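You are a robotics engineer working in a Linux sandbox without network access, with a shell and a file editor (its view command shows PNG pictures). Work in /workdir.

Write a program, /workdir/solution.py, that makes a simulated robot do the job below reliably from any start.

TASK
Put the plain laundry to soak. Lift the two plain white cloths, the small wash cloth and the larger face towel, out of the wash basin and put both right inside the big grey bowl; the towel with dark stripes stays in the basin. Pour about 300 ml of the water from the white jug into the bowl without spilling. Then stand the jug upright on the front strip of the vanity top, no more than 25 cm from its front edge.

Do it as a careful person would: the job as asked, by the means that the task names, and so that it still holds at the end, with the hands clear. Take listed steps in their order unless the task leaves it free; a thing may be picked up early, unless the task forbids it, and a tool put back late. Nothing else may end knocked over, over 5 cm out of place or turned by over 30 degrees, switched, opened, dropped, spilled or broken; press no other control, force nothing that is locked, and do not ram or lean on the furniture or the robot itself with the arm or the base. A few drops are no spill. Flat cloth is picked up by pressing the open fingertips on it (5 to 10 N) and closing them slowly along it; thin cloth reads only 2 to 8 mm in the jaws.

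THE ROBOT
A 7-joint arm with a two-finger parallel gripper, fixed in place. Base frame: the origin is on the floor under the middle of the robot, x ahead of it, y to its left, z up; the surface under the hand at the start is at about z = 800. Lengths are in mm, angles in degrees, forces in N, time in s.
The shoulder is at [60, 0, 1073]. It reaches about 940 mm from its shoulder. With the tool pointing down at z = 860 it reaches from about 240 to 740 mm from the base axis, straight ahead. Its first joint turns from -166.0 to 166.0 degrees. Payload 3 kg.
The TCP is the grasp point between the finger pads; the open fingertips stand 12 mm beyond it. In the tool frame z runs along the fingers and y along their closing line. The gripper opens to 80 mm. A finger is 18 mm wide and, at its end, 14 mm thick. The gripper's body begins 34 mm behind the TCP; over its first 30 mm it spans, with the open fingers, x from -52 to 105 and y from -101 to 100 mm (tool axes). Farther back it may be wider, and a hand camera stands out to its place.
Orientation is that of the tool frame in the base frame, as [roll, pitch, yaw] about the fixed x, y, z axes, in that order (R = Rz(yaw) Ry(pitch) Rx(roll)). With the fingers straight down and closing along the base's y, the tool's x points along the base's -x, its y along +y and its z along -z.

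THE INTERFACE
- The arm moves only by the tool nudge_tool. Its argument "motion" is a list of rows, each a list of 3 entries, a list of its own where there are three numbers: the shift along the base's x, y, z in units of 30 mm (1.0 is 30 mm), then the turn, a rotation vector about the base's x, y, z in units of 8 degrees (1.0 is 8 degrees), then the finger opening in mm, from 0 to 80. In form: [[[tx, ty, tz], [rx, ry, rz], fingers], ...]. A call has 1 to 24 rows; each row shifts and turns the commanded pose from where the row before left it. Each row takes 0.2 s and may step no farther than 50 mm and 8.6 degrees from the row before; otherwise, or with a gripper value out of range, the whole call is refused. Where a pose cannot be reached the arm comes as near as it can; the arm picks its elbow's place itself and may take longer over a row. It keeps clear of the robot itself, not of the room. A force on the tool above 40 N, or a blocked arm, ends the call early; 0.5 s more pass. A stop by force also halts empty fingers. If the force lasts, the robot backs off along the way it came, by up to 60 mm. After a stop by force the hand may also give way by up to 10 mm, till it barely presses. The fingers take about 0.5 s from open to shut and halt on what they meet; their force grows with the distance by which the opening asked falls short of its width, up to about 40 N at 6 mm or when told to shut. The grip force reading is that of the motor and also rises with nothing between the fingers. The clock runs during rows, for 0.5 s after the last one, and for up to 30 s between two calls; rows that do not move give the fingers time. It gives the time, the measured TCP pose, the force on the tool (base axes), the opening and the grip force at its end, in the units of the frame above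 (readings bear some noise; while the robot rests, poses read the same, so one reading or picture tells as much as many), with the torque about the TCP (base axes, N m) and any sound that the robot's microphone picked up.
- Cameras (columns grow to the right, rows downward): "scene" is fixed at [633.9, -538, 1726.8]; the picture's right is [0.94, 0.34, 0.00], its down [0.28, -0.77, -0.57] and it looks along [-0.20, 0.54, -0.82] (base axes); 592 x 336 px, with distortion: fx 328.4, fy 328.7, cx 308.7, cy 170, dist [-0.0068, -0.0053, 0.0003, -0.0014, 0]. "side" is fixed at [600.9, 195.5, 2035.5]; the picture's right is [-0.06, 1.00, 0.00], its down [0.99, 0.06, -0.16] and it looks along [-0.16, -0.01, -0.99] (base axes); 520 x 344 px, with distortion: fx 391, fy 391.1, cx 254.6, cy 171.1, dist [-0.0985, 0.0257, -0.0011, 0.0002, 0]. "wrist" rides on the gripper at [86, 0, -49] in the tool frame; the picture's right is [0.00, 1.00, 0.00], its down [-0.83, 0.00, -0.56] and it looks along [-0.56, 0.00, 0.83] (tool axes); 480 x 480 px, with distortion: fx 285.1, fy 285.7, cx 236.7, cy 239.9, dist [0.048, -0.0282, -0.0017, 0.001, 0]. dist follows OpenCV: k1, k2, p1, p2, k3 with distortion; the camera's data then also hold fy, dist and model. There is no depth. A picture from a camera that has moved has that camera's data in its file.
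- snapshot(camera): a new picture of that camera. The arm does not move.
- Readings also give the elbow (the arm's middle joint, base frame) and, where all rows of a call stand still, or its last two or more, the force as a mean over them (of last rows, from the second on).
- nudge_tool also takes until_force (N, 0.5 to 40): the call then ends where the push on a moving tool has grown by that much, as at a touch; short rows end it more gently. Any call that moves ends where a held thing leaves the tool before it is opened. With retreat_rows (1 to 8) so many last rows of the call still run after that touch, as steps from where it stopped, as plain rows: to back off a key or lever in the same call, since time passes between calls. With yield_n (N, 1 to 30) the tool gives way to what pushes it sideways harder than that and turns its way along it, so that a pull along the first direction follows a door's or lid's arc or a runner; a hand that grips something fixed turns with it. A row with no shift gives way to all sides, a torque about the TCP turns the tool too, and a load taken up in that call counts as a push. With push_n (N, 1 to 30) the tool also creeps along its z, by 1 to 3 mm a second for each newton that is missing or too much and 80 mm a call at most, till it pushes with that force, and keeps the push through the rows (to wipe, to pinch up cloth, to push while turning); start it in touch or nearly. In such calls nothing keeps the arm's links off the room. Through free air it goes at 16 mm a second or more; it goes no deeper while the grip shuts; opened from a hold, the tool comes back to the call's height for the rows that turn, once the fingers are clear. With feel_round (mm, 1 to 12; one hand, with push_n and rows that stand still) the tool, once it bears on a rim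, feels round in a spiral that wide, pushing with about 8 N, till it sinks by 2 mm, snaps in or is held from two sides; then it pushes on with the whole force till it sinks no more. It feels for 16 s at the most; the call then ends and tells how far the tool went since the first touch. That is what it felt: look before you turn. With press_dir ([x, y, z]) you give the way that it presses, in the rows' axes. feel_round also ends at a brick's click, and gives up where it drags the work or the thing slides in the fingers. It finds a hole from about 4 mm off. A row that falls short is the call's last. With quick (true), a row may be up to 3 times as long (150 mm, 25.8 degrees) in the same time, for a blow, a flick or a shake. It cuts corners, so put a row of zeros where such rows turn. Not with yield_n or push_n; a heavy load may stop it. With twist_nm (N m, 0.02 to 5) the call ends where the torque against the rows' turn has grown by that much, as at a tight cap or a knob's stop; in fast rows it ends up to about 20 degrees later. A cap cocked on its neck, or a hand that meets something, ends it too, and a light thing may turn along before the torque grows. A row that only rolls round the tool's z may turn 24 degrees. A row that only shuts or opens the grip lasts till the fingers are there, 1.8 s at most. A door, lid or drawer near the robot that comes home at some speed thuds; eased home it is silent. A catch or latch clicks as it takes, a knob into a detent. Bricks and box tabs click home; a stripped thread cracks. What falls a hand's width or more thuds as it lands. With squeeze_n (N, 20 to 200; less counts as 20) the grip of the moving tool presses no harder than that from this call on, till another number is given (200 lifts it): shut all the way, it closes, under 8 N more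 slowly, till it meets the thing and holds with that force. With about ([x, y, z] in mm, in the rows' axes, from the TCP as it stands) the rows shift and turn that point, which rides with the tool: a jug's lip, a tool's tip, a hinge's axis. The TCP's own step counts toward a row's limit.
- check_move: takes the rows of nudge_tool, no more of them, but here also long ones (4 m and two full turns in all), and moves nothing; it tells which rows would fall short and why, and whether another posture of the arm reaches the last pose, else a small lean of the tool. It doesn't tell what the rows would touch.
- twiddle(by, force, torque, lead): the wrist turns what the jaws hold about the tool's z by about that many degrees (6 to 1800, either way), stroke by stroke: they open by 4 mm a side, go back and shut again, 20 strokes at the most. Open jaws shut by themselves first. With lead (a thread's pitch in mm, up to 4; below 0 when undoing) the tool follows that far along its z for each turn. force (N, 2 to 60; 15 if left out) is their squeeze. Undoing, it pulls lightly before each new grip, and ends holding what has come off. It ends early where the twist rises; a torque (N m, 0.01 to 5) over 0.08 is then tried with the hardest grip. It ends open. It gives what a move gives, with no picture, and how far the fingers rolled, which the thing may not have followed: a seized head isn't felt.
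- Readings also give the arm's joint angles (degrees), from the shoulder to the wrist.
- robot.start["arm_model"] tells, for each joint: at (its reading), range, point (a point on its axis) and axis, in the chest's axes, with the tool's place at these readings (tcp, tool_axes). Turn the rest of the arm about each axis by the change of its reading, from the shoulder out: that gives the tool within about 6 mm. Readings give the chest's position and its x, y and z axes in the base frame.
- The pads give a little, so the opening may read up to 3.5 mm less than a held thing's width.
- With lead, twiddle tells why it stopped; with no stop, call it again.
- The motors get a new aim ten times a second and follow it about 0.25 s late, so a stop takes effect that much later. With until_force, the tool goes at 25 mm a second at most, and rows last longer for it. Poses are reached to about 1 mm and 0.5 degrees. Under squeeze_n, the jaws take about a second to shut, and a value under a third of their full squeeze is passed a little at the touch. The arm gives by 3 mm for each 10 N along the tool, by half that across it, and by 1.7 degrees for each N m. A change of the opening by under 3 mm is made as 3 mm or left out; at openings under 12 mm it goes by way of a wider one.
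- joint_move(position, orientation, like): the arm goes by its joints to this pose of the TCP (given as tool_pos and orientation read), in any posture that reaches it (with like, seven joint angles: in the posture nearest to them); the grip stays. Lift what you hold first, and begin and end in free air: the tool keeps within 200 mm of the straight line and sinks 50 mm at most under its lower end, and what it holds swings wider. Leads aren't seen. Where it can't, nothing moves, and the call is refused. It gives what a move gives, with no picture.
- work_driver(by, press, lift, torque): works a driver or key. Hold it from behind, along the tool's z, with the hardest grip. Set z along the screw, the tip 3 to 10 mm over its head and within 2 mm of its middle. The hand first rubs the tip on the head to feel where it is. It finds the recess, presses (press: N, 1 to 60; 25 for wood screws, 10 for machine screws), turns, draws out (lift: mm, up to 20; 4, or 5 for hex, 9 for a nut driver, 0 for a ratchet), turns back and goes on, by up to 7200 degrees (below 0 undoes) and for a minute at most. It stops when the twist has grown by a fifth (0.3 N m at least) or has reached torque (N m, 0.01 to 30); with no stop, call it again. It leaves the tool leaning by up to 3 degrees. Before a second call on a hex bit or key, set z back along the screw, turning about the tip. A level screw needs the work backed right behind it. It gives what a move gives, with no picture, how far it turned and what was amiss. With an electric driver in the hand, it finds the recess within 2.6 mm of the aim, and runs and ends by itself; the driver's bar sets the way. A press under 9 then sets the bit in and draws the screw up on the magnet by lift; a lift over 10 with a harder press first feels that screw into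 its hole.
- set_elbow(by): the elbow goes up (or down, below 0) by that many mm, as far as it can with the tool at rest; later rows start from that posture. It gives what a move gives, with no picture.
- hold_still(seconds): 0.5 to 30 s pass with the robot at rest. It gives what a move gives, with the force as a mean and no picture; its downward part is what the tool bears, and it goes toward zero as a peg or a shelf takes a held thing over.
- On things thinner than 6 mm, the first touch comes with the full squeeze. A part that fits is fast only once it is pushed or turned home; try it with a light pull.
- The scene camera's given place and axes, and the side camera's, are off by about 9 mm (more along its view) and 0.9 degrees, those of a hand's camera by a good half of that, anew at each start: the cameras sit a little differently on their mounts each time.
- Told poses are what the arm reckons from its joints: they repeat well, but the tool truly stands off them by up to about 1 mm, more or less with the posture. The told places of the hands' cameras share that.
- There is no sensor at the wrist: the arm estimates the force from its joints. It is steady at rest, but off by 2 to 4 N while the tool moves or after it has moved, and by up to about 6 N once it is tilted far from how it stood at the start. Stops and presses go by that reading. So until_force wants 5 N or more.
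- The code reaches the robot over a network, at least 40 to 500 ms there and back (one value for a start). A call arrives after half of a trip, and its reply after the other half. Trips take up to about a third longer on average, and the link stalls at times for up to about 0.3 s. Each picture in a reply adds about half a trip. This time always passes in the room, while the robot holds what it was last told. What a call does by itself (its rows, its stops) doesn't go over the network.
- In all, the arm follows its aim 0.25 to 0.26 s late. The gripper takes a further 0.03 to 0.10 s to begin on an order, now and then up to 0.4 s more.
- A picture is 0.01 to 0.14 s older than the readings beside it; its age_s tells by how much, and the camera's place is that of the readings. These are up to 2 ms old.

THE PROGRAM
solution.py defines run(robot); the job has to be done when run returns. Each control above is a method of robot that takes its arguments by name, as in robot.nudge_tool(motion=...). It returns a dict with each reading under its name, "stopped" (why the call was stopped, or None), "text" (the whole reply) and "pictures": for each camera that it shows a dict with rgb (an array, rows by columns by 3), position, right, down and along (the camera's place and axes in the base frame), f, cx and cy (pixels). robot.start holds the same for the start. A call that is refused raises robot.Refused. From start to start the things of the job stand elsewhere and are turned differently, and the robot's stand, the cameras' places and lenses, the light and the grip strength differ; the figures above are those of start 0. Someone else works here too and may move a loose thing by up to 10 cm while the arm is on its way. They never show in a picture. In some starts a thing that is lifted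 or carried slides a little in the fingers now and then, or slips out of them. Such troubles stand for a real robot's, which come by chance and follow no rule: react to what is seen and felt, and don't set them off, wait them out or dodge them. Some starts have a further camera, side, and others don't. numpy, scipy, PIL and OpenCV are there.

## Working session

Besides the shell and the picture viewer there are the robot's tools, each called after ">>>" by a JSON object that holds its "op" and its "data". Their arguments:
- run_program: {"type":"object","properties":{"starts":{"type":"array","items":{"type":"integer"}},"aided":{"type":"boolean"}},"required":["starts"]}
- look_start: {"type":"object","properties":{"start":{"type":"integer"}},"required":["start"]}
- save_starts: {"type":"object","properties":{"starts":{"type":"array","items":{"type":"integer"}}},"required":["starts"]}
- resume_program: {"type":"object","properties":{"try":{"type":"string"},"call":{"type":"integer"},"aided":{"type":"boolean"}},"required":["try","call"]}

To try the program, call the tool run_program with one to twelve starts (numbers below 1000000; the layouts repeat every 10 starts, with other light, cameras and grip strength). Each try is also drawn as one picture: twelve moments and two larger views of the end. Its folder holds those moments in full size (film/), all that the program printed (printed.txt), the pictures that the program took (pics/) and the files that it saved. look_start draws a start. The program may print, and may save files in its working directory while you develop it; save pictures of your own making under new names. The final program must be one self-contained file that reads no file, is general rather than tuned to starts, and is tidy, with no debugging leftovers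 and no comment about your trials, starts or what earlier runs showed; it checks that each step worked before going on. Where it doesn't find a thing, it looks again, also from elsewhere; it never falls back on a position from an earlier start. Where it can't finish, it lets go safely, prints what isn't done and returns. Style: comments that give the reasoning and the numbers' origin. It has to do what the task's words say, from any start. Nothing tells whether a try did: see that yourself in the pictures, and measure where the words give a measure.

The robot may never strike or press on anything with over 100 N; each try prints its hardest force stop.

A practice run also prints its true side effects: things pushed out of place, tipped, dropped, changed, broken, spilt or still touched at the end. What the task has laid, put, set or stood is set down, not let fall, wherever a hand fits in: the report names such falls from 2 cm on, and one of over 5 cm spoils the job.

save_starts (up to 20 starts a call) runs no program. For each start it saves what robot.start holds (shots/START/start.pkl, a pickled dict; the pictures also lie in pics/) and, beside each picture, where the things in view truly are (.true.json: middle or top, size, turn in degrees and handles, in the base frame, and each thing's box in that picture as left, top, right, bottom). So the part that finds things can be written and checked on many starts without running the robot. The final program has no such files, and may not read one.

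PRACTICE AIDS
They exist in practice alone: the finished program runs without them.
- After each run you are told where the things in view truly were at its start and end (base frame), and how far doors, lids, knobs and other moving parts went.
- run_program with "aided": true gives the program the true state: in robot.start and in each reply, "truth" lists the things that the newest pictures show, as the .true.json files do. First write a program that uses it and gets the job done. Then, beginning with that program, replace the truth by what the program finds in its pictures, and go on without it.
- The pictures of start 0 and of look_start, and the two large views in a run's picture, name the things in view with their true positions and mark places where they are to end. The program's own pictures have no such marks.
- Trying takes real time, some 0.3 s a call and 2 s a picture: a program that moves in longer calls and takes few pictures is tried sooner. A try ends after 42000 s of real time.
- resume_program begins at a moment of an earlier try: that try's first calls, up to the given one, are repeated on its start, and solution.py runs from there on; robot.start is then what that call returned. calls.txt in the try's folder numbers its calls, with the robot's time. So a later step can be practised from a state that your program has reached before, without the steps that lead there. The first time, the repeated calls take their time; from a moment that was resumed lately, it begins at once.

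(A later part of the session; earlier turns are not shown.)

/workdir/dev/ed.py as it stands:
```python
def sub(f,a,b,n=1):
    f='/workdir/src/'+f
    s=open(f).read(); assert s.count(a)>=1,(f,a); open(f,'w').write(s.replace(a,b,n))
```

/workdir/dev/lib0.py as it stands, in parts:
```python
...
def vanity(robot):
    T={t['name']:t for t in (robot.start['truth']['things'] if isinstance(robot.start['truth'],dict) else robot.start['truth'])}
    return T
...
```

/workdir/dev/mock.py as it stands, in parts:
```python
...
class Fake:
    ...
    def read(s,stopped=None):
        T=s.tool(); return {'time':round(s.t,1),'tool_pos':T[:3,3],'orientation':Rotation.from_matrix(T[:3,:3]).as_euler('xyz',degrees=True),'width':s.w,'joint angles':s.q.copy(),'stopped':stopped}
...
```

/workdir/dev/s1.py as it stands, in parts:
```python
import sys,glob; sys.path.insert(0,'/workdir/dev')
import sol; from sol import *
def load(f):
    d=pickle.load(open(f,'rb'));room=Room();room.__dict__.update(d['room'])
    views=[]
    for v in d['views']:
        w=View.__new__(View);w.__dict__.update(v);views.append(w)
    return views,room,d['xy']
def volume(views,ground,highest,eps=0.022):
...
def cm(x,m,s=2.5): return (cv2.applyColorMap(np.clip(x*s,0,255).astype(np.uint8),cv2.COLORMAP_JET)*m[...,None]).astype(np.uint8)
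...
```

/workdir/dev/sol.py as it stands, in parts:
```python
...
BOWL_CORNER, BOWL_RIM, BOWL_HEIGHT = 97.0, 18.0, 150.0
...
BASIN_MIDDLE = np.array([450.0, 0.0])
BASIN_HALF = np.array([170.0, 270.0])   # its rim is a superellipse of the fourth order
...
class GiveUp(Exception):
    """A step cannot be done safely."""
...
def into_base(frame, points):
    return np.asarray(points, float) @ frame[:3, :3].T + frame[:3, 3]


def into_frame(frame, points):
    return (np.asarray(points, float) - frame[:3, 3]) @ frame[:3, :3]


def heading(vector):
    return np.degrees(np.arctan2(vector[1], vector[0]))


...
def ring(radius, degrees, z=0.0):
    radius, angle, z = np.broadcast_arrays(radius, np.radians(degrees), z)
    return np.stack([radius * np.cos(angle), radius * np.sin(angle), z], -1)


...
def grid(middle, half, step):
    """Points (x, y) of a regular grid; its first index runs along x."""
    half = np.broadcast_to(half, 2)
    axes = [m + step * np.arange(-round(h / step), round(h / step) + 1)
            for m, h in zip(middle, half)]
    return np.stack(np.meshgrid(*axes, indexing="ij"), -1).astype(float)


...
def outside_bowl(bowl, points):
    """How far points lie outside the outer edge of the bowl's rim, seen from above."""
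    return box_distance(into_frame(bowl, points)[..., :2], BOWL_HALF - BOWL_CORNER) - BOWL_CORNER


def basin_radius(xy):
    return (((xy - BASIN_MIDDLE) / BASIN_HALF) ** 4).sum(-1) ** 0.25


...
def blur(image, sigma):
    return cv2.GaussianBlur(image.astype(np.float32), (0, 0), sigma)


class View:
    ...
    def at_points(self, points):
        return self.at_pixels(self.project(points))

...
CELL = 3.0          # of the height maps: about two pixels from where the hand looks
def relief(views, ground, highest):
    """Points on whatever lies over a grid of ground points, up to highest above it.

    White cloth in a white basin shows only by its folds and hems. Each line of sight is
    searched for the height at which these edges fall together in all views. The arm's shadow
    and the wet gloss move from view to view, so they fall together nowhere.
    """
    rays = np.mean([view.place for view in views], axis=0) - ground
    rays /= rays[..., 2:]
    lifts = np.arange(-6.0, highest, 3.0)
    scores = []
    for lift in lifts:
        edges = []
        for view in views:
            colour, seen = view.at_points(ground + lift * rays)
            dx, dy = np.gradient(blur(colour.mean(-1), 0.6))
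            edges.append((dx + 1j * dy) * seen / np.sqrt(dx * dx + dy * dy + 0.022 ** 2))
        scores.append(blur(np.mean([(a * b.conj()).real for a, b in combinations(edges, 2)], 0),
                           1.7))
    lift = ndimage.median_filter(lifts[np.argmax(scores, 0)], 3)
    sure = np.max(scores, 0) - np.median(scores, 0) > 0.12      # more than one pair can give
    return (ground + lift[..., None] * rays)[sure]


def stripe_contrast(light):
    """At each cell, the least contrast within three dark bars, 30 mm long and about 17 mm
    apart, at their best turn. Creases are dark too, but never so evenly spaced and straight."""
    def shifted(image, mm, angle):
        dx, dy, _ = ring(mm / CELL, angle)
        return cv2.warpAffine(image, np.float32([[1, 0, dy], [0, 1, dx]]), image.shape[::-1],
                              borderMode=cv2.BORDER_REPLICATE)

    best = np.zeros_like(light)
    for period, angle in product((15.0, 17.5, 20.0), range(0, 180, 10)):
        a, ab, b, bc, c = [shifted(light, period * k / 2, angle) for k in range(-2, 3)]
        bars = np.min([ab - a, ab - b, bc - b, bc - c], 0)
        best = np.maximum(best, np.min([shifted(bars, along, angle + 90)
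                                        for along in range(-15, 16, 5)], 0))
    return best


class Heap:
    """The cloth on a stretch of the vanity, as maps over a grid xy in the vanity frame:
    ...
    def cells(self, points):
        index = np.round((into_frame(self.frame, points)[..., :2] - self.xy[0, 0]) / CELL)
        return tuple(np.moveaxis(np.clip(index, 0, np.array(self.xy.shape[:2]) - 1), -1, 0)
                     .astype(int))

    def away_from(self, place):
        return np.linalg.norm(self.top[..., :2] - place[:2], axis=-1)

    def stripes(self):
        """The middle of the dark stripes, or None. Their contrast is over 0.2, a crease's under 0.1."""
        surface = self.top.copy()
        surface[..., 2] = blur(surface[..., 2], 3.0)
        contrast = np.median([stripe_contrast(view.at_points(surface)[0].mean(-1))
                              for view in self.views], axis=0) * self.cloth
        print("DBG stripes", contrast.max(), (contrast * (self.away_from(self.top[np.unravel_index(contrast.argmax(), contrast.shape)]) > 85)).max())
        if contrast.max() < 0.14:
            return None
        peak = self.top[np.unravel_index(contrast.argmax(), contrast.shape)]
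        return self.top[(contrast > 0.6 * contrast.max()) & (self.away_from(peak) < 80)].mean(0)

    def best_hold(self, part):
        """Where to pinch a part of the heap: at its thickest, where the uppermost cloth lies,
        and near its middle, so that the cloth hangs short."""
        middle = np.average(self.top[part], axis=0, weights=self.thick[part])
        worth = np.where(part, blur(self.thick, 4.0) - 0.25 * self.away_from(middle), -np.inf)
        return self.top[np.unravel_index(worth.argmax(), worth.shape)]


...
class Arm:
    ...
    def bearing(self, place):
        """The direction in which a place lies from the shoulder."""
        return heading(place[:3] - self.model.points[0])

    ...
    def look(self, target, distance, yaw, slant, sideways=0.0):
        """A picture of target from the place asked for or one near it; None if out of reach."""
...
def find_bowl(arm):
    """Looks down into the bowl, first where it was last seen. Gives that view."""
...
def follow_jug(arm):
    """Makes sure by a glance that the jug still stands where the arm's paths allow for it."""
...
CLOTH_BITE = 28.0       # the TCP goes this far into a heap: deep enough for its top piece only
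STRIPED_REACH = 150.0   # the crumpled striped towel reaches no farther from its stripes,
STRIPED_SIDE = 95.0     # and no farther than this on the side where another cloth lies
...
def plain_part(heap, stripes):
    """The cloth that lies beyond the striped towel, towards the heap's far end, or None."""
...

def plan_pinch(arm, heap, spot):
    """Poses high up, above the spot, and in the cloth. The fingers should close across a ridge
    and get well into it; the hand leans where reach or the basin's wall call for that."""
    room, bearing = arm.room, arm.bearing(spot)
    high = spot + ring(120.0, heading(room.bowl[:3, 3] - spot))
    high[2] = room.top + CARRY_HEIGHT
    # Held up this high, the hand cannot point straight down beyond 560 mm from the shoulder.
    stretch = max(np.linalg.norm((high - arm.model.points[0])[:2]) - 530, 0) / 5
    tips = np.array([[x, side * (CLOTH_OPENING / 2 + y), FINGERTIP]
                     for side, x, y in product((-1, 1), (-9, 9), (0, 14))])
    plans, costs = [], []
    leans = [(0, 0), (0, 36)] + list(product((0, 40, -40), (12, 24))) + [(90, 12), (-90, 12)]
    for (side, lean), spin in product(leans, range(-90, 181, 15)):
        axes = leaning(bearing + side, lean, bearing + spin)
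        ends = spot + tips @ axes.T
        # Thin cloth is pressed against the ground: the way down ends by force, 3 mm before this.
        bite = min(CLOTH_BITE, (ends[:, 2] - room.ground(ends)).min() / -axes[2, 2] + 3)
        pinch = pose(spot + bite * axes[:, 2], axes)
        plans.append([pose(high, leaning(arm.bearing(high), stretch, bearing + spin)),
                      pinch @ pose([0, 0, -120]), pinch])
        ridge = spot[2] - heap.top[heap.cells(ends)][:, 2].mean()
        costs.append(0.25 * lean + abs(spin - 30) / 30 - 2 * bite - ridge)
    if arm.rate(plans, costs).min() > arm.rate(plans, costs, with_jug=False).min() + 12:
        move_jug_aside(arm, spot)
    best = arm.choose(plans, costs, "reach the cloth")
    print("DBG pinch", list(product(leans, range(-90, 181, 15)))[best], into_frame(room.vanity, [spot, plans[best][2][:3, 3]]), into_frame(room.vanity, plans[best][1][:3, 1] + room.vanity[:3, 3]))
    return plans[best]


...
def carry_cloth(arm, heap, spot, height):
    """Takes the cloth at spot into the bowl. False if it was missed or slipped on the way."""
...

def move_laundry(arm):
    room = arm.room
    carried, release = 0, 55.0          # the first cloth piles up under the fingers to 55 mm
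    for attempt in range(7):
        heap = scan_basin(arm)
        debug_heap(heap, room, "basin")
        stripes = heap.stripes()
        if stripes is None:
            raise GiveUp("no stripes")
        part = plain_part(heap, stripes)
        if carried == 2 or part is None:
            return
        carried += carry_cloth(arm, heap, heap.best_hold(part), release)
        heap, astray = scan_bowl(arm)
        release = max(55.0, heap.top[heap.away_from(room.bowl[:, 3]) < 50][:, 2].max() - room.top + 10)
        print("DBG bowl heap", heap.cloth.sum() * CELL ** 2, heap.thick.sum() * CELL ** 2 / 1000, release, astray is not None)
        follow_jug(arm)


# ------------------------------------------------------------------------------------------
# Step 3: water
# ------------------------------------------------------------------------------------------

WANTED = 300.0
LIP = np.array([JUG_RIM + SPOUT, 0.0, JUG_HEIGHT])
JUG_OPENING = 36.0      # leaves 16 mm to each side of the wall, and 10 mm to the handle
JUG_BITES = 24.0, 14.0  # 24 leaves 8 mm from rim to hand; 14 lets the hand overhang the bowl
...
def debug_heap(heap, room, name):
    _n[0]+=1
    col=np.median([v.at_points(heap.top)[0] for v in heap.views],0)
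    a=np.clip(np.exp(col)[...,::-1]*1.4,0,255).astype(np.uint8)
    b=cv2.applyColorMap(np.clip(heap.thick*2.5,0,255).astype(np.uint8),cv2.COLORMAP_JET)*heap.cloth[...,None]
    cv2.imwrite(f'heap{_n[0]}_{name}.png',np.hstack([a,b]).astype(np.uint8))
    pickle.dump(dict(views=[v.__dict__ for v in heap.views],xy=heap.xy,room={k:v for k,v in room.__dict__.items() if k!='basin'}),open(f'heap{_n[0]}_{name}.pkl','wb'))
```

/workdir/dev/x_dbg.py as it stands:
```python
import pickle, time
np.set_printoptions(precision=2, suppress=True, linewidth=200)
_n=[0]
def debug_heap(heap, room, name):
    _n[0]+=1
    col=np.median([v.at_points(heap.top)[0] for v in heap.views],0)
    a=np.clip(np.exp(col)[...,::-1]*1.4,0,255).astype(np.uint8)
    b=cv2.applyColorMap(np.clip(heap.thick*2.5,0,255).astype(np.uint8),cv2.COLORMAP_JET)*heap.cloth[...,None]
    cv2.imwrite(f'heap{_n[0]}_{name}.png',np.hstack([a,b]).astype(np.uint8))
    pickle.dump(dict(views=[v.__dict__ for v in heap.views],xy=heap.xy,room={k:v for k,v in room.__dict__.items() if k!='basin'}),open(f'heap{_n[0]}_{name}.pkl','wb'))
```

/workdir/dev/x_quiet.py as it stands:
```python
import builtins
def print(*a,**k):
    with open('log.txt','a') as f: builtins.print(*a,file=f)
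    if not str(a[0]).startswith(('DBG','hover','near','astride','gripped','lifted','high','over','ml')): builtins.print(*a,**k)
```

View /workdir/view/m.png

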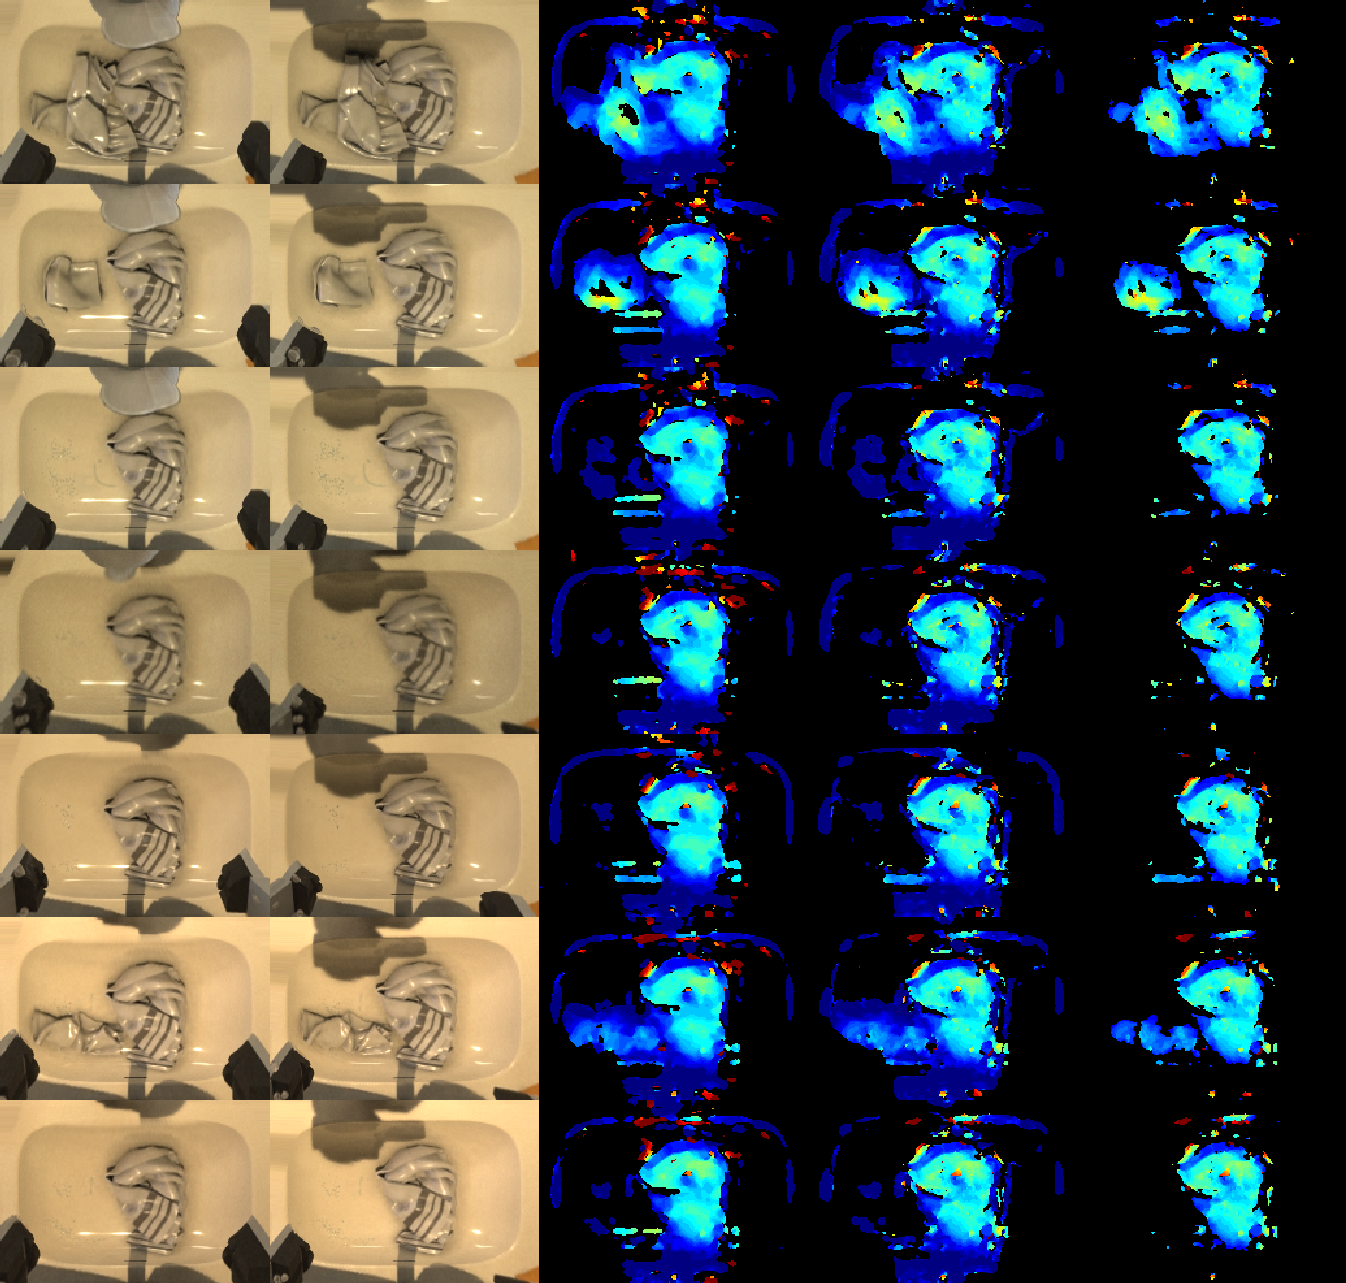

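```bash
cd /workdir; cat > dev/s2.py <<'EOF'
from s1 import *
from multiprocessing import Pool
def relief2(views, ground, highest):
    lifts,rays,A,B=volume(views,ground,highest)
    scores=B
    lift = lifts[np.argmax(scores, 0)]
    smooth=ndimage.median_filter(lift, 5)
    sure = (scores.max(0) - np.maximum(np.median(scores, 0),0) > 0.06)&(abs(lift-smooth)<7)&(smooth>7)
    dense=ndimage.uniform_filter(sure.astype(float),9)>0.72
    sure&=ndimage.binary_dilation(dense,np.ones((7,7)))
    return (ground + smooth[..., None] * rays)[sure]
sol.relief=relief2
sol.print=lambda *a:None
def one(f):
    views,room,xy=load(f)
    heap=Heap(views,room,xy,110 if 'basin' in f else 200)
    col=np.median([v.at_points(heap.top)[0] for v in heap.views],0)
    a=np.clip(np.exp(col)[...,::-1]*1.5,0,255).astype(np.uint8).copy()
    b=cm(heap.thick,heap.cloth).copy()
    info=[f[14:],heap.cloth.sum()*9,round(heap.thick.sum()*9/1000)]
    if 'basin' in f:
        s=heap.stripes()
        if s is not None:
            info.append(round((heap.away_from(s)*heap.cloth).max()))
            part=plain_part(heap,s)
            if part is not None and part.any():
                info+= [part.sum()*9,round(heap.thick[part].sum()*9/1000),into_frame(room.vanity,heap.best_hold(part))]
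                i,j=heap.cells(heap.best_hold(part));cv2.circle(a,(int(j),int(i)),2,(0,0,255),-1)
    else:
        info.append(np.percentile(heap.top[heap.away_from(room.bowl[:,3])<50][:,2]-room.top,[50,90,100]))
    return np.hstack([a,b]),info
if __name__=='__main__':
    n=int(sys.argv[1])
    with Pool(8) as p: R=p.map(one,sys.argv[2:])
    for r in R: print(*r[1])
    ims=[r[0] for r in R]
    while len(ims)%n: ims.append(ims[0]*0)
    cv2.imwrite('/workdir/view/m.png',np.vstack([np.hstack(ims[i:i+n]) for i in range(0,len(ims),n)]))
EOF
nproc; cd dev; python s2.py 3 ../runs/010_start*/heap[135]_basin.pkl; cp ../view/m.png ../view/m1.png;  python s2.py 3 ../runs/010_start*/heap[24]_bowl.pkl; python -c "
import cv2,numpy as np
a=cv2.imread('../view/m1.png');b=cv2.imread('../view/m.png');w=max(a.shape[1],b.shape[1])
cv2.imwrite('../view/m.png',np.vstack([np.pad(r,((0,0),(0,w-r.shape[1]),(0,0))) for r in (a,b)]))"
```

```text
2
art10/heap1_basin.pkl 64917 2186 274 25308 883 [ 483.   -111.    -53.79]
art10/heap3_basin.pkl 50535 1751 271 16065 566 [ 468.   -144.    -36.94]
art10/heap5_basin.pkl 35973 1216 179 9774 306 [378.    -3.   -74.47]
art12/heap1_basin.pkl 63387 2145 275 25119 882 [ 486.   -111.    -57.49]
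art12/heap3_basin.pkl 36198 1219 176 8721 268 [390.   -15.   -70.69]
art12/heap5_basin.pkl 0 0
art17/heap1_basin.pkl 62766 2298 269 22140 857 [ 489.   -117.    -52.76]
art17/heap3_basin.pkl 37359 1359 181 9027 298 [375.    -9.   -73.57]
art17/heap5_basin.pkl 0 0
art19/heap1_basin.pkl 64152 2236 268 24687 866 [ 483.   -111.    -51.63]
art19/heap3_basin.pkl 49356 1570 268 10818 273 [ 501.   -138.    -72.17]
art19/heap5_basin.pkl 37431 1302 184 10575 349 [378.    -0.   -73.56]
art10/heap2_bowl.pkl 15120 742 [62.27 78.22 83.67]
art10/heap4_bowl.pkl 14175 768 [ 10.93  79.06 141.97]
art12/heap2_bowl.pkl 15930 834 [ 72.11  88.62 108.62]
art12/heap4_bowl.pkl 16956 2010 [141.19 154.96 159.15]
art17/heap2_bowl.pkl 22743 1334 [ 72.37  83.24 107.82]
art17/heap4_bowl.pkl 20799 1975 [158.49 168.93 188.35]
art19/heap2_bowl.pkl 25416 944 [44.48 70.85 79.7 ]
art19/heap4_bowl.pkl 22059 1201 [80.27 88.37 97.55]
```

View /workdir/view/m.png

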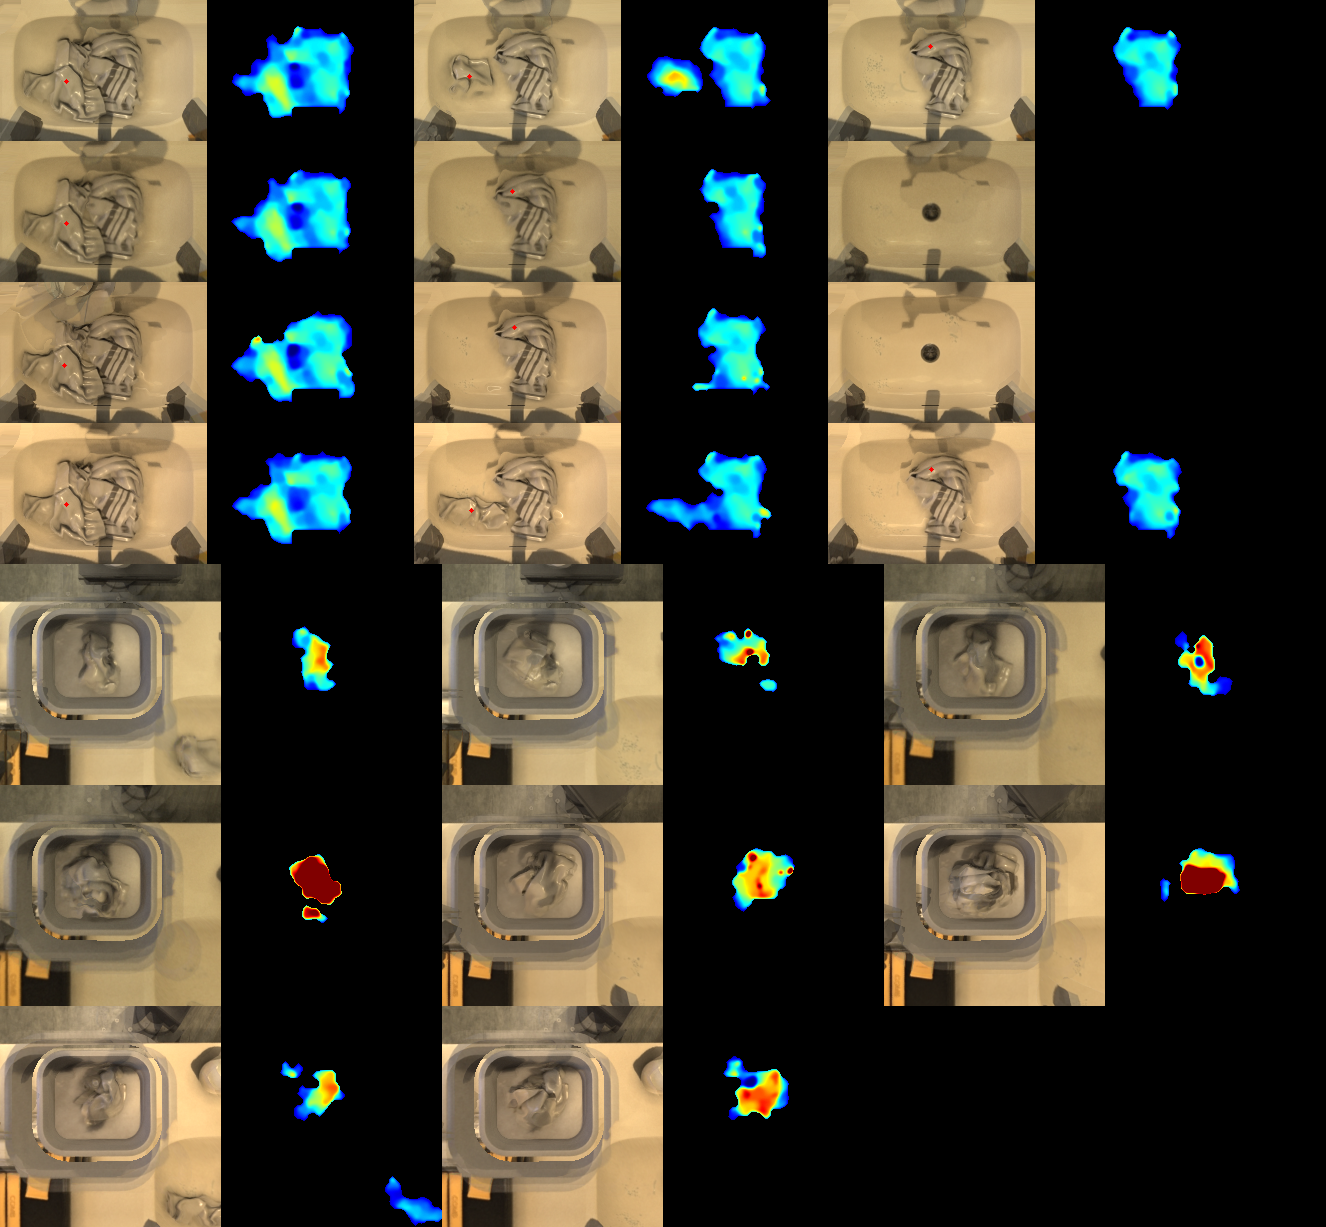

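```bash
cd /workdir; cat dev/ed.py; cat > /tmp/e.py <<'EOF'
import sys; sys.path.insert(0,'/workdir/dev')
from ed import sub
s=open('/workdir/src/c_heap.py').read()
a=s.index('        scores.append(blur(np.mean');b=s.index('def stripe_contrast')
s=s[:a]+'''        scores.append(np.min([blur((a * b.conj()).real, 1.7)
                              for a, b in combinations(edges, 2)], axis=0))
    found = lifts[np.argmax(scores, 0)]
    lift = ndimage.median_filter(found, 5)
    peak = np.max(scores, 0) - np.maximum(np.median(scores, 0), 0)      # 0.03 from grain alone
    sure = (peak > 0.06) & (abs(found - lift) < 7) & (lift > 7)
    # Chance matches come in specks and strips under 15 mm wide; cloth comes in patches.
    patches = ndimage.uniform_filter(sure.astype(float), 9) > 0.72
    return (ground + lift[..., None] * rays)[sure & ndimage.maximum_filter(patches, 7)]


'''+s[b:]
s=s.replace('''The arm's shadow
    and the wet gloss move from view to view, so they fall together nowhere.''','''The arm's shadow
    and the wet gloss move from view to view, so they seldom fall together.''')
s=s.replace('''        """The middle of the dark stripes, or None. Their contrast is over 0.2, a crease's under 0.1."""''','''        """The middle of the dark stripes, or None. Their contrast is 0.2, a crease's 0.07."""''')
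open('/workdir/src/c_heap.py','w').write(s)

s=open('/workdir/src/f_laundry.py').read()
a=s.index('STRIPED_REACH =');b=s.index('def plan_pinch')
s=s[:a]+'''STRIPED_SIDE = 95.0     # how far the crumpled striped towel reaches to the side of its stripes
LEAST_PIECE = 3000.0    # mm2: a quarter of what the crumpled wash cloth covers
PILE_HEIGHTS = 55.0, 85.0   # to which one cloth, and two, pile up under the fingers


def scan(arm, middle, half, highest, distance, yaw, slant):
    """The heap round a place in the vanity frame, from four views set in a diamond."""
    target = into_base(arm.room.vanity, middle)
    for swing in (0, 20, -20):
        views = [arm.look(target + ring(ahead, yaw + swing), distance, yaw + swing, slant, sideways)
                 for ahead, sideways in ((-75, 0), (0, 13), (60, 0), (0, -13))]
        if all(views):
            return Heap(views, arm.room, grid(middle[:2], half, CELL), highest)
    raise GiveUp("the hand camera could not get a view of the laundry")


def scan_basin(arm):
    """The heap in the basin and the place of the stripes on it."""
    for swing in (0, 25, -25):
        heap = scan(arm, [*BASIN_MIDDLE, -80], BASIN_HALF + 40, 110, 460,
                    heading(arm.room.vanity[:, 0]) + swing, 28)
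        debug_heap(heap, arm.room, "basin")
        stripes = heap.stripes()
        if stripes is not None:
            return heap, stripes
    raise GiveUp("the striped towel is not to be seen in the basin")


def scan_bowl(arm):
    """The heap in and round the bowl, and the part of it that is in neither bowl nor basin."""
    room = arm.room
    find_bowl(arm)
    heap = scan(arm, into_frame(room.vanity, room.bowl[:3, 3]) + [40, 40, 40], 330, 200, 520,
                arm.bearing(room.bowl[:, 3]), 14)
    debug_heap(heap, room, "bowl")
    return heap, (heap.cloth & (outside_bowl(room.bowl, heap.top) > -BOWL_RIM)
                  & (basin_radius(heap.xy) > 1))


def area(part):
    return part.sum() * CELL ** 2


'''+s[b:]
a=s.index('def move_laundry')
s=s[:a]+'''def move_laundry(arm):
    """Carries plain cloth till none is seen outside the bowl. Trips are not counted, as one pinch
    may take both cloths."""
    heap, stripes = scan_basin(arm)
    # The plain cloths lie on the side where the heap reaches farthest from the stripes.
    far_end = heap.top[heap.cloth][heap.away_from(stripes)[heap.cloth].argmax()]
    plain_side, pile = ring(1.0, heading(far_end - stripes)), PILE_HEIGHTS[0]
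    for _ in range(8):
        part = heap.cloth & ((heap.top - stripes) @ plain_side > STRIPED_SIDE)
        print("DBG plain", area(part), area(heap.cloth))
        if area(part) < LEAST_PIECE:
            heap, part = scan_bowl(arm)
            soaking = heap.cloth & (outside_bowl(arm.room.bowl, heap.top) < 0)
            print("DBG bowl", area(part), area(soaking))
            if area(part) < LEAST_PIECE:
                if area(soaking) < LEAST_PIECE:
                    raise GiveUp("the plain cloths are seen in neither basin nor bowl")
                return
        if carry_cloth(arm, heap, heap.best_hold(part), pile):
            pile = PILE_HEIGHTS[1]
        follow_jug(arm)
        heap, stripes = scan_basin(arm)
    raise GiveUp("a plain cloth could not be got into the bowl")


'''
open('/workdir/src/f_laundry.py','w').write(s)
EOF
python /tmp/e.py; cat src/*.py dev/x_dbg.py > dev/sol.py
cat > dev/s2.py <<'EOF'
from s1 import *
from multiprocessing import Pool
sol.print=lambda *a:None
def one(f):
    views,room,xy=load(f)
    heap=Heap(views,room,xy,110 if 'basin' in f else 200)
    col=np.median([v.at_points(heap.top)[0] for v in heap.views],0)
    a=np.clip(np.exp(col)[...,::-1]*1.5,0,255).astype(np.uint8).copy()
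    b=cm(heap.thick,heap.cloth).copy()
    info=[f[14:],heap.cloth.sum()*9,round(heap.thick.sum()*9/1000)]
    if 'basin' in f:
        s=heap.stripes()
        if s is not None:
            far=heap.top[heap.cloth][heap.away_from(s)[heap.cloth].argmax()]
            info+=[into_frame(room.vanity,s),round(heading(far-s)-heading(room.vanity[:,0]))]
            for ang in(-95,-88,-80):
                part=heap.cloth&((heap.top-s)@ring(1.,heading(room.vanity[:,0])+ang)>STRIPED_SIDE);info.append(part.sum()*9)
    return np.hstack([a,b]),info
if __name__=='__main__':
    n=int(sys.argv[1])
    with Pool(2) as p: R=p.map(one,sys.argv[2:])
    for r in R: print(*r[1])
    ims=[r[0] for r in R]
    while len(ims)%n: ims.append(ims[0]*0)
    cv2.imwrite('/workdir/view/m.png',np.vstack([np.hstack(ims[i:i+n]) for i in range(0,len(ims),n)]))
EOF
cd dev;  python s2.py 3 ../runs/010_start*/heap[135]_basin.pkl
```

```text
def sub(f,a,b,n=1):
    f='/workdir/src/'+f
    s=open(f).read(); assert s.count(a)>=1,(f,a); open(f,'w').write(s.replace(a,b,n))
art10/heap1_basin.pkl 64917 2186 [483.33  40.17 -76.37] -91 25722 25047 24093
art10/heap3_basin.pkl 50535 1751 [486.19  38.63 -75.8 ] -95 16047 15111 14652
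art10/heap5_basin.pkl 35973 1216 [483.33  40.17 -76.12] -155 1908 792 72
art12/heap1_basin.pkl 63387 2145 [483.56  38.44 -76.89] -91 25443 24840 23868
art12/heap3_basin.pkl 36198 1219 [482.25  38.62 -76.01] -154 1422 423 0
art12/heap5_basin.pkl 0 0
art17/heap1_basin.pkl 62766 2298 [485.63  32.25 -73.45] -89 22257 22140 21690
art17/heap3_basin.pkl 37359 1359 [485.25  32.75 -74.04] -158 2133 1404 927
art17/heap5_basin.pkl 0 0
art19/heap1_basin.pkl 64152 2236 [492.75  33.75 -76.53] -91 24984 24354 22743
art19/heap3_basin.pkl 49356 1570 [493.5   33.6  -76.58] -90 11394 10701 10395
art19/heap5_basin.pkl 37431 1302 [493.67  33.   -75.9 ] 203 1224 315 0
```

```bash
cd /workdir; cat > /tmp/e.py <<'EOF'
import sys; sys.path.insert(0,'/workdir/dev')
from ed import sub
sub('f_laundry.py','''STRIPED_SIDE = 95.0     # how far the crumpled striped towel reaches to the side of its stripes
LEAST_PIECE = 3000.0 ''','''STRIPED_SIDE = 100.0    # the crumpled striped towel reaches no farther to the side of its stripes,
STRIPED_END = 210.0     # and no farther than this along its length
LEAST_PIECE = 3500.0 ''')
sub('f_laundry.py','''        part = heap.cloth & ((heap.top - stripes) @ plain_side > STRIPED_SIDE)
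''','''        part = heap.cloth & (((heap.top - stripes) @ plain_side > STRIPED_SIDE)
                             | (heap.away_from(stripes) > STRIPED_END))
''')
EOF
python /tmp/e.py; cat > dev/x_trace.py <<'EOF'
_run=run
def run(robot):
    import traceback
    try: _run(robot)
    except Exception as e:
        print('DBG',traceback.format_exc()); print('FAILED',repr(e))
EOF
cat src/*.py dev/x_dbg.py dev/x_quiet.py dev/x_trace.py > solution.py; python -c "import solution"
```

```text
(no output)
```

>>> {"op": "run_program", "data": {"starts": [20,21,23,25]}}

```text
start 20: the program ran to its end; ended at 234 s after 111 calls; force stops 0; side effects: none; picture: runs/011_start20/film.png
truly, at the start (base frame, mm): small wash cloth middle [757.0, 257.0, 721.0], its own corners [[727.0, 152.0, 764.0], [799.0, 206.0, 728.0], [744.0, 366.0, 700.0], [779.0, 371.0, 699.0]], 26% lying open; soaking bowl middle [438.0, -58.0, 880.0], turned -89.0 degrees; white face towel middle [745.0, 306.0, 728.0], its own corners [[851.0, 358.0, 762.0], [753.0, 374.0, 711.0], [608.0, 283.0, 725.0], [623.0, 344.0, 717.0]], 21% lying open; white jug middle [416.0, 364.0, 878.0], turned -131.0 degrees; front strip of the vanity top top [383.0, 191.0, 805.0], turned -89.0 degrees
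truly, at the end (base frame, mm): small wash cloth middle [438.0, -65.0, 871.0], its own corners [[428.0, -91.0, 850.0], [485.0, -71.0, 866.0], [407.0, -20.0, 836.0], [456.0, -47.0, 860.0]], 16% lying open; soaking bowl middle [438.0, -58.0, 880.0], turned -89.0 degrees; white face towel middle [441.0, -55.0, 828.0], its own corners [[425.0, -36.0, 812.0], [443.0, -21.0, 815.0], [371.0, -76.0, 812.0], [413.0, -126.0, 814.0]], 19% lying open; white jug middle [362.0, 362.0, 878.0], turned -130.0 degrees; front strip of the vanity top top [383.0, 191.0, 805.0], turned -89.0 degrees
truly, parts that move: dryer switch slides from 0 (shut) to 12 (open) mm: -0 at the start, -0 to -0 on the way, -0 at the end; tap lever turns from 0 (shut) to 25 (open) degrees: -0 at the start, -0 to -0 on the way, -0 at the end; tap swivel turns from -45 (shut) to 45 (open) degrees: 31 at the start, 31 to 31 on the way, 31 at the end
The plain laundry is soaking in 301 ml of water.

start 21: the program ran to its end; ended at 190 s after 91 calls; force stops 0; side effects: none; picture: runs/011_start21/film.png
truly, at the start (base frame, mm): small wash cloth middle [675.0, -417.0, 722.0], its own corners [[582.0, -475.0, 765.0], [671.0, -484.0, 730.0], [739.0, -328.0, 702.0], [768.0, -349.0, 700.0]], 26% lying open; soaking bowl middle [227.0, -433.0, 882.0], turned -132.0 degrees; white face towel middle [699.0, -374.0, 729.0], its own corners [[813.0, -407.0, 764.0], [752.0, -329.0, 713.0], [583.0, -298.0, 726.0], [635.0, -263.0, 718.0]], 21% lying open; white jug middle [380.0, -174.0, 879.0], turned -106.0 degrees; front strip of the vanity top top [355.0, -213.0, 807.0], turned -132.0 degrees
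truly, at the end (base frame, mm): small wash cloth middle [224.0, -452.0, 833.0], its own corners [[190.0, -424.0, 813.0], [256.0, -482.0, 842.0], [232.0, -387.0, 814.0], [252.0, -427.0, 813.0]], 15% lying open; soaking bowl middle [227.0, -433.0, 882.0], turned -132.0 degrees; white face towel middle [231.0, -408.0, 844.0], its own corners [[263.0, -478.0, 818.0], [232.0, -378.0, 822.0], [272.0, -326.0, 817.0], [165.0, -427.0, 813.0]], 17% lying open; white jug middle [414.0, -150.0, 879.0], turned -106.0 degrees; front strip of the vanity top top [355.0, -213.0, 807.0], turned -132.0 degrees
truly, parts that move: dryer switch slides from 0 (shut) to 12 (open) mm: -0 at the start, -0 to -0 on the way, -0 at the end; tap lever turns from 0 (shut) to 25 (open) degrees: -0 at the start, -0 to -0 on the way, -0 at the end; tap swivel turns from -45 (shut) to 45 (open) degrees: 31 at the start, 31 to 31 on the way, 31 at the end; hand wash pump slides from 0 (shut) to 11 (open) mm: -0 at the start, -0 to -0 on the way, -0 at the end
The plain laundry is soaking in 307 ml of water.

start 23: the program ran to its end; ended at 199 s after 114 calls; force stops 0; side effects: none; picture: runs/011_start23/film.png
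truly, at the start (base frame, mm): small wash cloth middle [781.0, 86.0, 719.0], its own corners [[754.0, -20.0, 762.0], [825.0, 35.0, 726.0], [767.0, 195.0, 698.0], [802.0, 200.0, 697.0]], 26% lying open; soaking bowl middle [468.0, -234.0, 878.0], turned -88.0 degrees; white face towel middle [769.0, 134.0, 725.0], its own corners [[874.0, 188.0, 760.0], [776.0, 203.0, 709.0], [633.0, 109.0, 722.0], [646.0, 171.0, 715.0]], 21% lying open; white jug middle [361.0, 166.0, 876.0], turned 91.0 degrees; front strip of the vanity top top [409.0, 14.0, 803.0], turned -88.0 degrees; dryer plug middle [585.0, 607.0, 1255.0], turned 2.0 degrees
truly, at the end (base frame, mm): small wash cloth middle [466.0, -231.0, 876.0], its own corners [[480.0, -263.0, 848.0], [488.0, -245.0, 865.0], [418.0, -187.0, 869.0], [448.0, -173.0, 832.0]], 15% lying open; soaking bowl middle [468.0, -234.0, 878.0], turned -88.0 degrees; white face towel middle [471.0, -230.0, 830.0], its own corners [[470.0, -242.0, 809.0], [449.0, -193.0, 811.0], [398.0, -247.0, 810.0], [456.0, -297.0, 814.0]], 15% lying open; white jug middle [398.0, 167.0, 876.0], turned 89.0 degrees; front strip of the vanity top top [409.0, 14.0, 803.0], turned -88.0 degrees
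truly, parts that move: dryer switch slides from 0 (shut) to 12 (open) mm: -0 at the start, -0 to -0 on the way, -0 at the end; tap lever turns from 0 (shut) to 25 (open) degrees: -0 at the start, -0 to -0 on the way, -0 at the end; tap swivel turns from -45 (shut) to 45 (open) degrees: 31 at the start, 31 to 31 on the way, 31 at the end
The plain laundry is soaking in 303 ml of water.

start 25: the program ran to its end; ended at 251 s after 114 calls; force stops 0; side effects: none; picture: runs/011_start25/film.png
truly, at the start (base frame, mm): small wash cloth middle [755.0, 221.0, 706.0], its own corners [[737.0, 113.0, 749.0], [802.0, 174.0, 713.0], [731.0, 328.0, 685.0], [765.0, 336.0, 684.0]], 26% lying open; soaking bowl middle [470.0, -126.0, 865.0], turned -83.0 degrees; white face towel middle [739.0, 268.0, 712.0], its own corners [[838.0, 331.0, 747.0], [740.0, 337.0, 696.0], [605.0, 231.0, 709.0], [613.0, 293.0, 702.0]], 21% lying open; white jug middle [364.0, 167.0, 863.0], turned -27.0 degrees
truly, at the end (base frame, mm): small wash cloth middle [471.0, -134.0, 848.0], its own corners [[456.0, -148.0, 845.0], [515.0, -145.0, 854.0], [433.0, -75.0, 822.0], [454.0, -116.0, 847.0]], 17% lying open; soaking bowl middle [470.0, -126.0, 865.0], turned -83.0 degrees; white face towel middle [474.0, -120.0, 817.0], its own corners [[465.0, -127.0, 795.0], [442.0, -98.0, 796.0], [403.0, -131.0, 797.0], [425.0, -169.0, 797.0]], 14% lying open; white jug middle [394.0, 172.0, 863.0], turned -27.0 degrees; front strip of the vanity top top [391.0, 116.0, 790.0], turned -83.0 degrees
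truly, parts that move: dryer switch slides from 0 (shut) to 12 (open) mm: -0 at the start, -0 to -0 on the way, -0 at the end; tap lever turns from 0 (shut) to 25 (open) degrees: -0 at the start, -0 to -0 on the way, -0 at the end; tap swivel turns from -45 (shut) to 45 (open) degrees: 31 at the start, 31 to 31 on the way, 31 at the end; body wash pump slides from 0 (shut) to 11 (open) mm: -0 at the start, -0 to -0 on the way, -0 at the end
The plain laundry is soaking in 312 ml of water.
```

```bash
cd /workdir; for s in 20 21 23 25; do echo == $s; grep -E "plain|bowl|pinched|lifted|tilt|poured|stop|hold|plan " runs/011_start$s/log.txt | cut -c5-150; done
```

```text
== 20
plain 24417.0 64476.0
stop 58.0 stopped in row 1: the force on the tool changed by as much as was asked; the commanded pose now lies on the row's line, as far along as 
pinched 60.6 17.4 [-0.62  0.61 -9.  ]
lifted 65.3 16.6
plain 13464.0 49932.0
stop 107.4 stopped in row 1: the force on the tool changed by as much as was asked; the commanded pose now lies on the row's line, as far along as
pinched 109.6 16.0 [ -0.08  -0.09 -19.27]
lifted 114.6 15.1
plain 909.0 35442.0
bowl 0.0 16893.0
plan 0 59.25331330197786 48.25331330197787
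hold [-0.19  1.1   0.06 -0.04 -0.51  0.17] 0.8333333333333334
hold [ 0.44 -0.92  0.69  1.13  0.14 -0.49] 0.7982456140350878
hold [ 1.17  0.15 -1.11 -0.03 -0.15 -0.15] 0.8070175438596491
hold [-1.32 -0.18  0.17 -0.51 -0.22  0.1 ] 0.8859649122807017
tilt 75.28547488183872 75.43807433814126 74.88724535606583 206.0
hold [-1.61 -0.22  0.54 -0.06  0.01 -0.06] 0.8070175438596491
hold [ 0.27 -0.17  0.15  0.08 -0.13  0.36] 0.8421052631578947
stop 221.9 stopped in row 1: the force on the tool changed by as much as was asked; the commanded pose now lies on the row's line, as far along as
poured 386.648044448042 85.37670493692225 301.2713395111198 75.28547488183872
plain laundry is soaking in 301 ml of water.
== 21
plain 23499.0 64107.0
stop 63.2 stopped in row 1: the force on the tool changed by as much as was asked; the commanded pose now lies on the row's line, as far along as 
pinched 65.6 17.4 [ -1.29   0.93 -10.38]
lifted 70.6 17.0
plain 1863.0 36630.0
bowl 0.0 22554.0
plan 0 121.48376807337786 115.48376807337786
hold [ 0.76 -0.51  0.06  0.4  -0.26 -0.34] 0.8333333333333334
hold [ 0.09  0.39 -0.21  0.62  0.02 -0.26] 0.8596491228070176
hold [-0.45  0.13 -0.03  0.15  0.19  0.12] 0.7719298245614035
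hold [ 0.36  0.15  0.26  0.13 -0.28 -0.07] 0.8508771929824561
tilt 75.46625476814222 75.62159026293763 75.6333960672402 159.9
hold [ 0.14 -0.03 -0.17  0.36 -0.3  -0.15] 0.7982456140350878
hold [-0.09 -0.09  0.85 -0.16  0.09  0.52] 0.7807017543859649
stop 175.8 stopped in row 1: the force on the tool changed by as much as was asked; the commanded pose now lies on the row's line, as far along as
poured 384.5908940176919 77.85865743020463 306.73223658748725 75.46625476814222
plain laundry is soaking in 307 ml of water.
== 23
plain 25668.0 66645.0
stop 52.5 stopped in row 1: the force on the tool changed by as much as was asked; the commanded pose now lies on the row's line, as far along as 
pinched 54.5 19.4 [ -0.97   0.57 -11.19]
lifted 58.9 18.2
plain 12636.0 46548.0
pinched 100.6 17.1 [-0.25  0.68 -0.32]
lifted 105.2 16.3
plain 810.0 34839.0
bowl 0.0 14463.0
plan 3 278.01095430034826 -90.98904569965177
hold [-0.67  0.94 -0.69  0.39  0.14 -0.16] 0.8333333333333334
hold [ 0.19 -0.6   0.26 -1.09 -0.02  0.78] 0.8596491228070176
hold [-3.85 -0.36  8.32 -0.5  -0.29  5.26] 0.8421052631578947
hold [ 0.55  0.17 -0.49  0.67 -0.39 -0.17] 0.8596491228070176
tilt 73.65380226031616 73.7038041746892 72.95750624523593 177.5
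hold [-0.13  0.27 -0.2   0.13 -0.    0.16] 0.868421052631579
hold [-1.98 -0.21  1.15  0.26 -0.17  2.34] 0.868421052631579
stop 189.5 stopped in row 1: the force on the tool changed by as much as was asked; the commanded pose now lies on the row's line, as far along as
poured 405.21535358950575 102.35812684456332 302.8572267449424 73.65380226031616
plain laundry is soaking in 303 ml of water.
== 25
plain 22275.0 61830.0
stop 64.0 stopped in row 1: the force on the tool changed by as much as was asked; the commanded pose now lies on the row's line, as far along as 
pinched 66.3 18.9 [-0.28  0.67 -8.55]
lifted 71.3 18.5
plain 13077.0 51795.0
stop 113.5 stopped in row 1: the force on the tool changed by as much as was asked; the commanded pose now lies on the row's line, as far along as
pinched 116.0 12.6 [-0.14 -0.12 -7.52]
lifted 121.1 12.6
plain 2034.0 39411.0
bowl 0.0 15885.0
plan 0 152.89654731442965 145.89654731442965
hold [-0.04  1.05  0.24  0.08  0.07  0.08] 0.8157894736842105
hold [-0.03 -0.58 -0.26  1.07 -0.07 -1.74] 0.8421052631578947
hold [-2.59 -0.05  2.93  0.13  0.15 -2.16] 0.8157894736842105
hold [ 1.05  0.15 -0.51  0.15 -0.44  0.09] 0.8421052631578947
tilt 73.65380226031616 73.78362742636473 73.79540062928483 219.7
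hold [ 0.14 -0.02 -0.24  0.11 -0.15 -0.3 ] 0.8157894736842105
hold [ 0.35 -0.5  -0.35 -0.33  1.14 -0.09] 0.8157894736842105
stop 235.4 stopped in row 1: the force on the tool changed by as much as was asked; the commanded pose now lies on the row's line, as far along as
poured 405.21535358950575 92.9127441727646 312.3026094167411 73.65380226031616
plain laundry is soaking in 312 ml of water.
```

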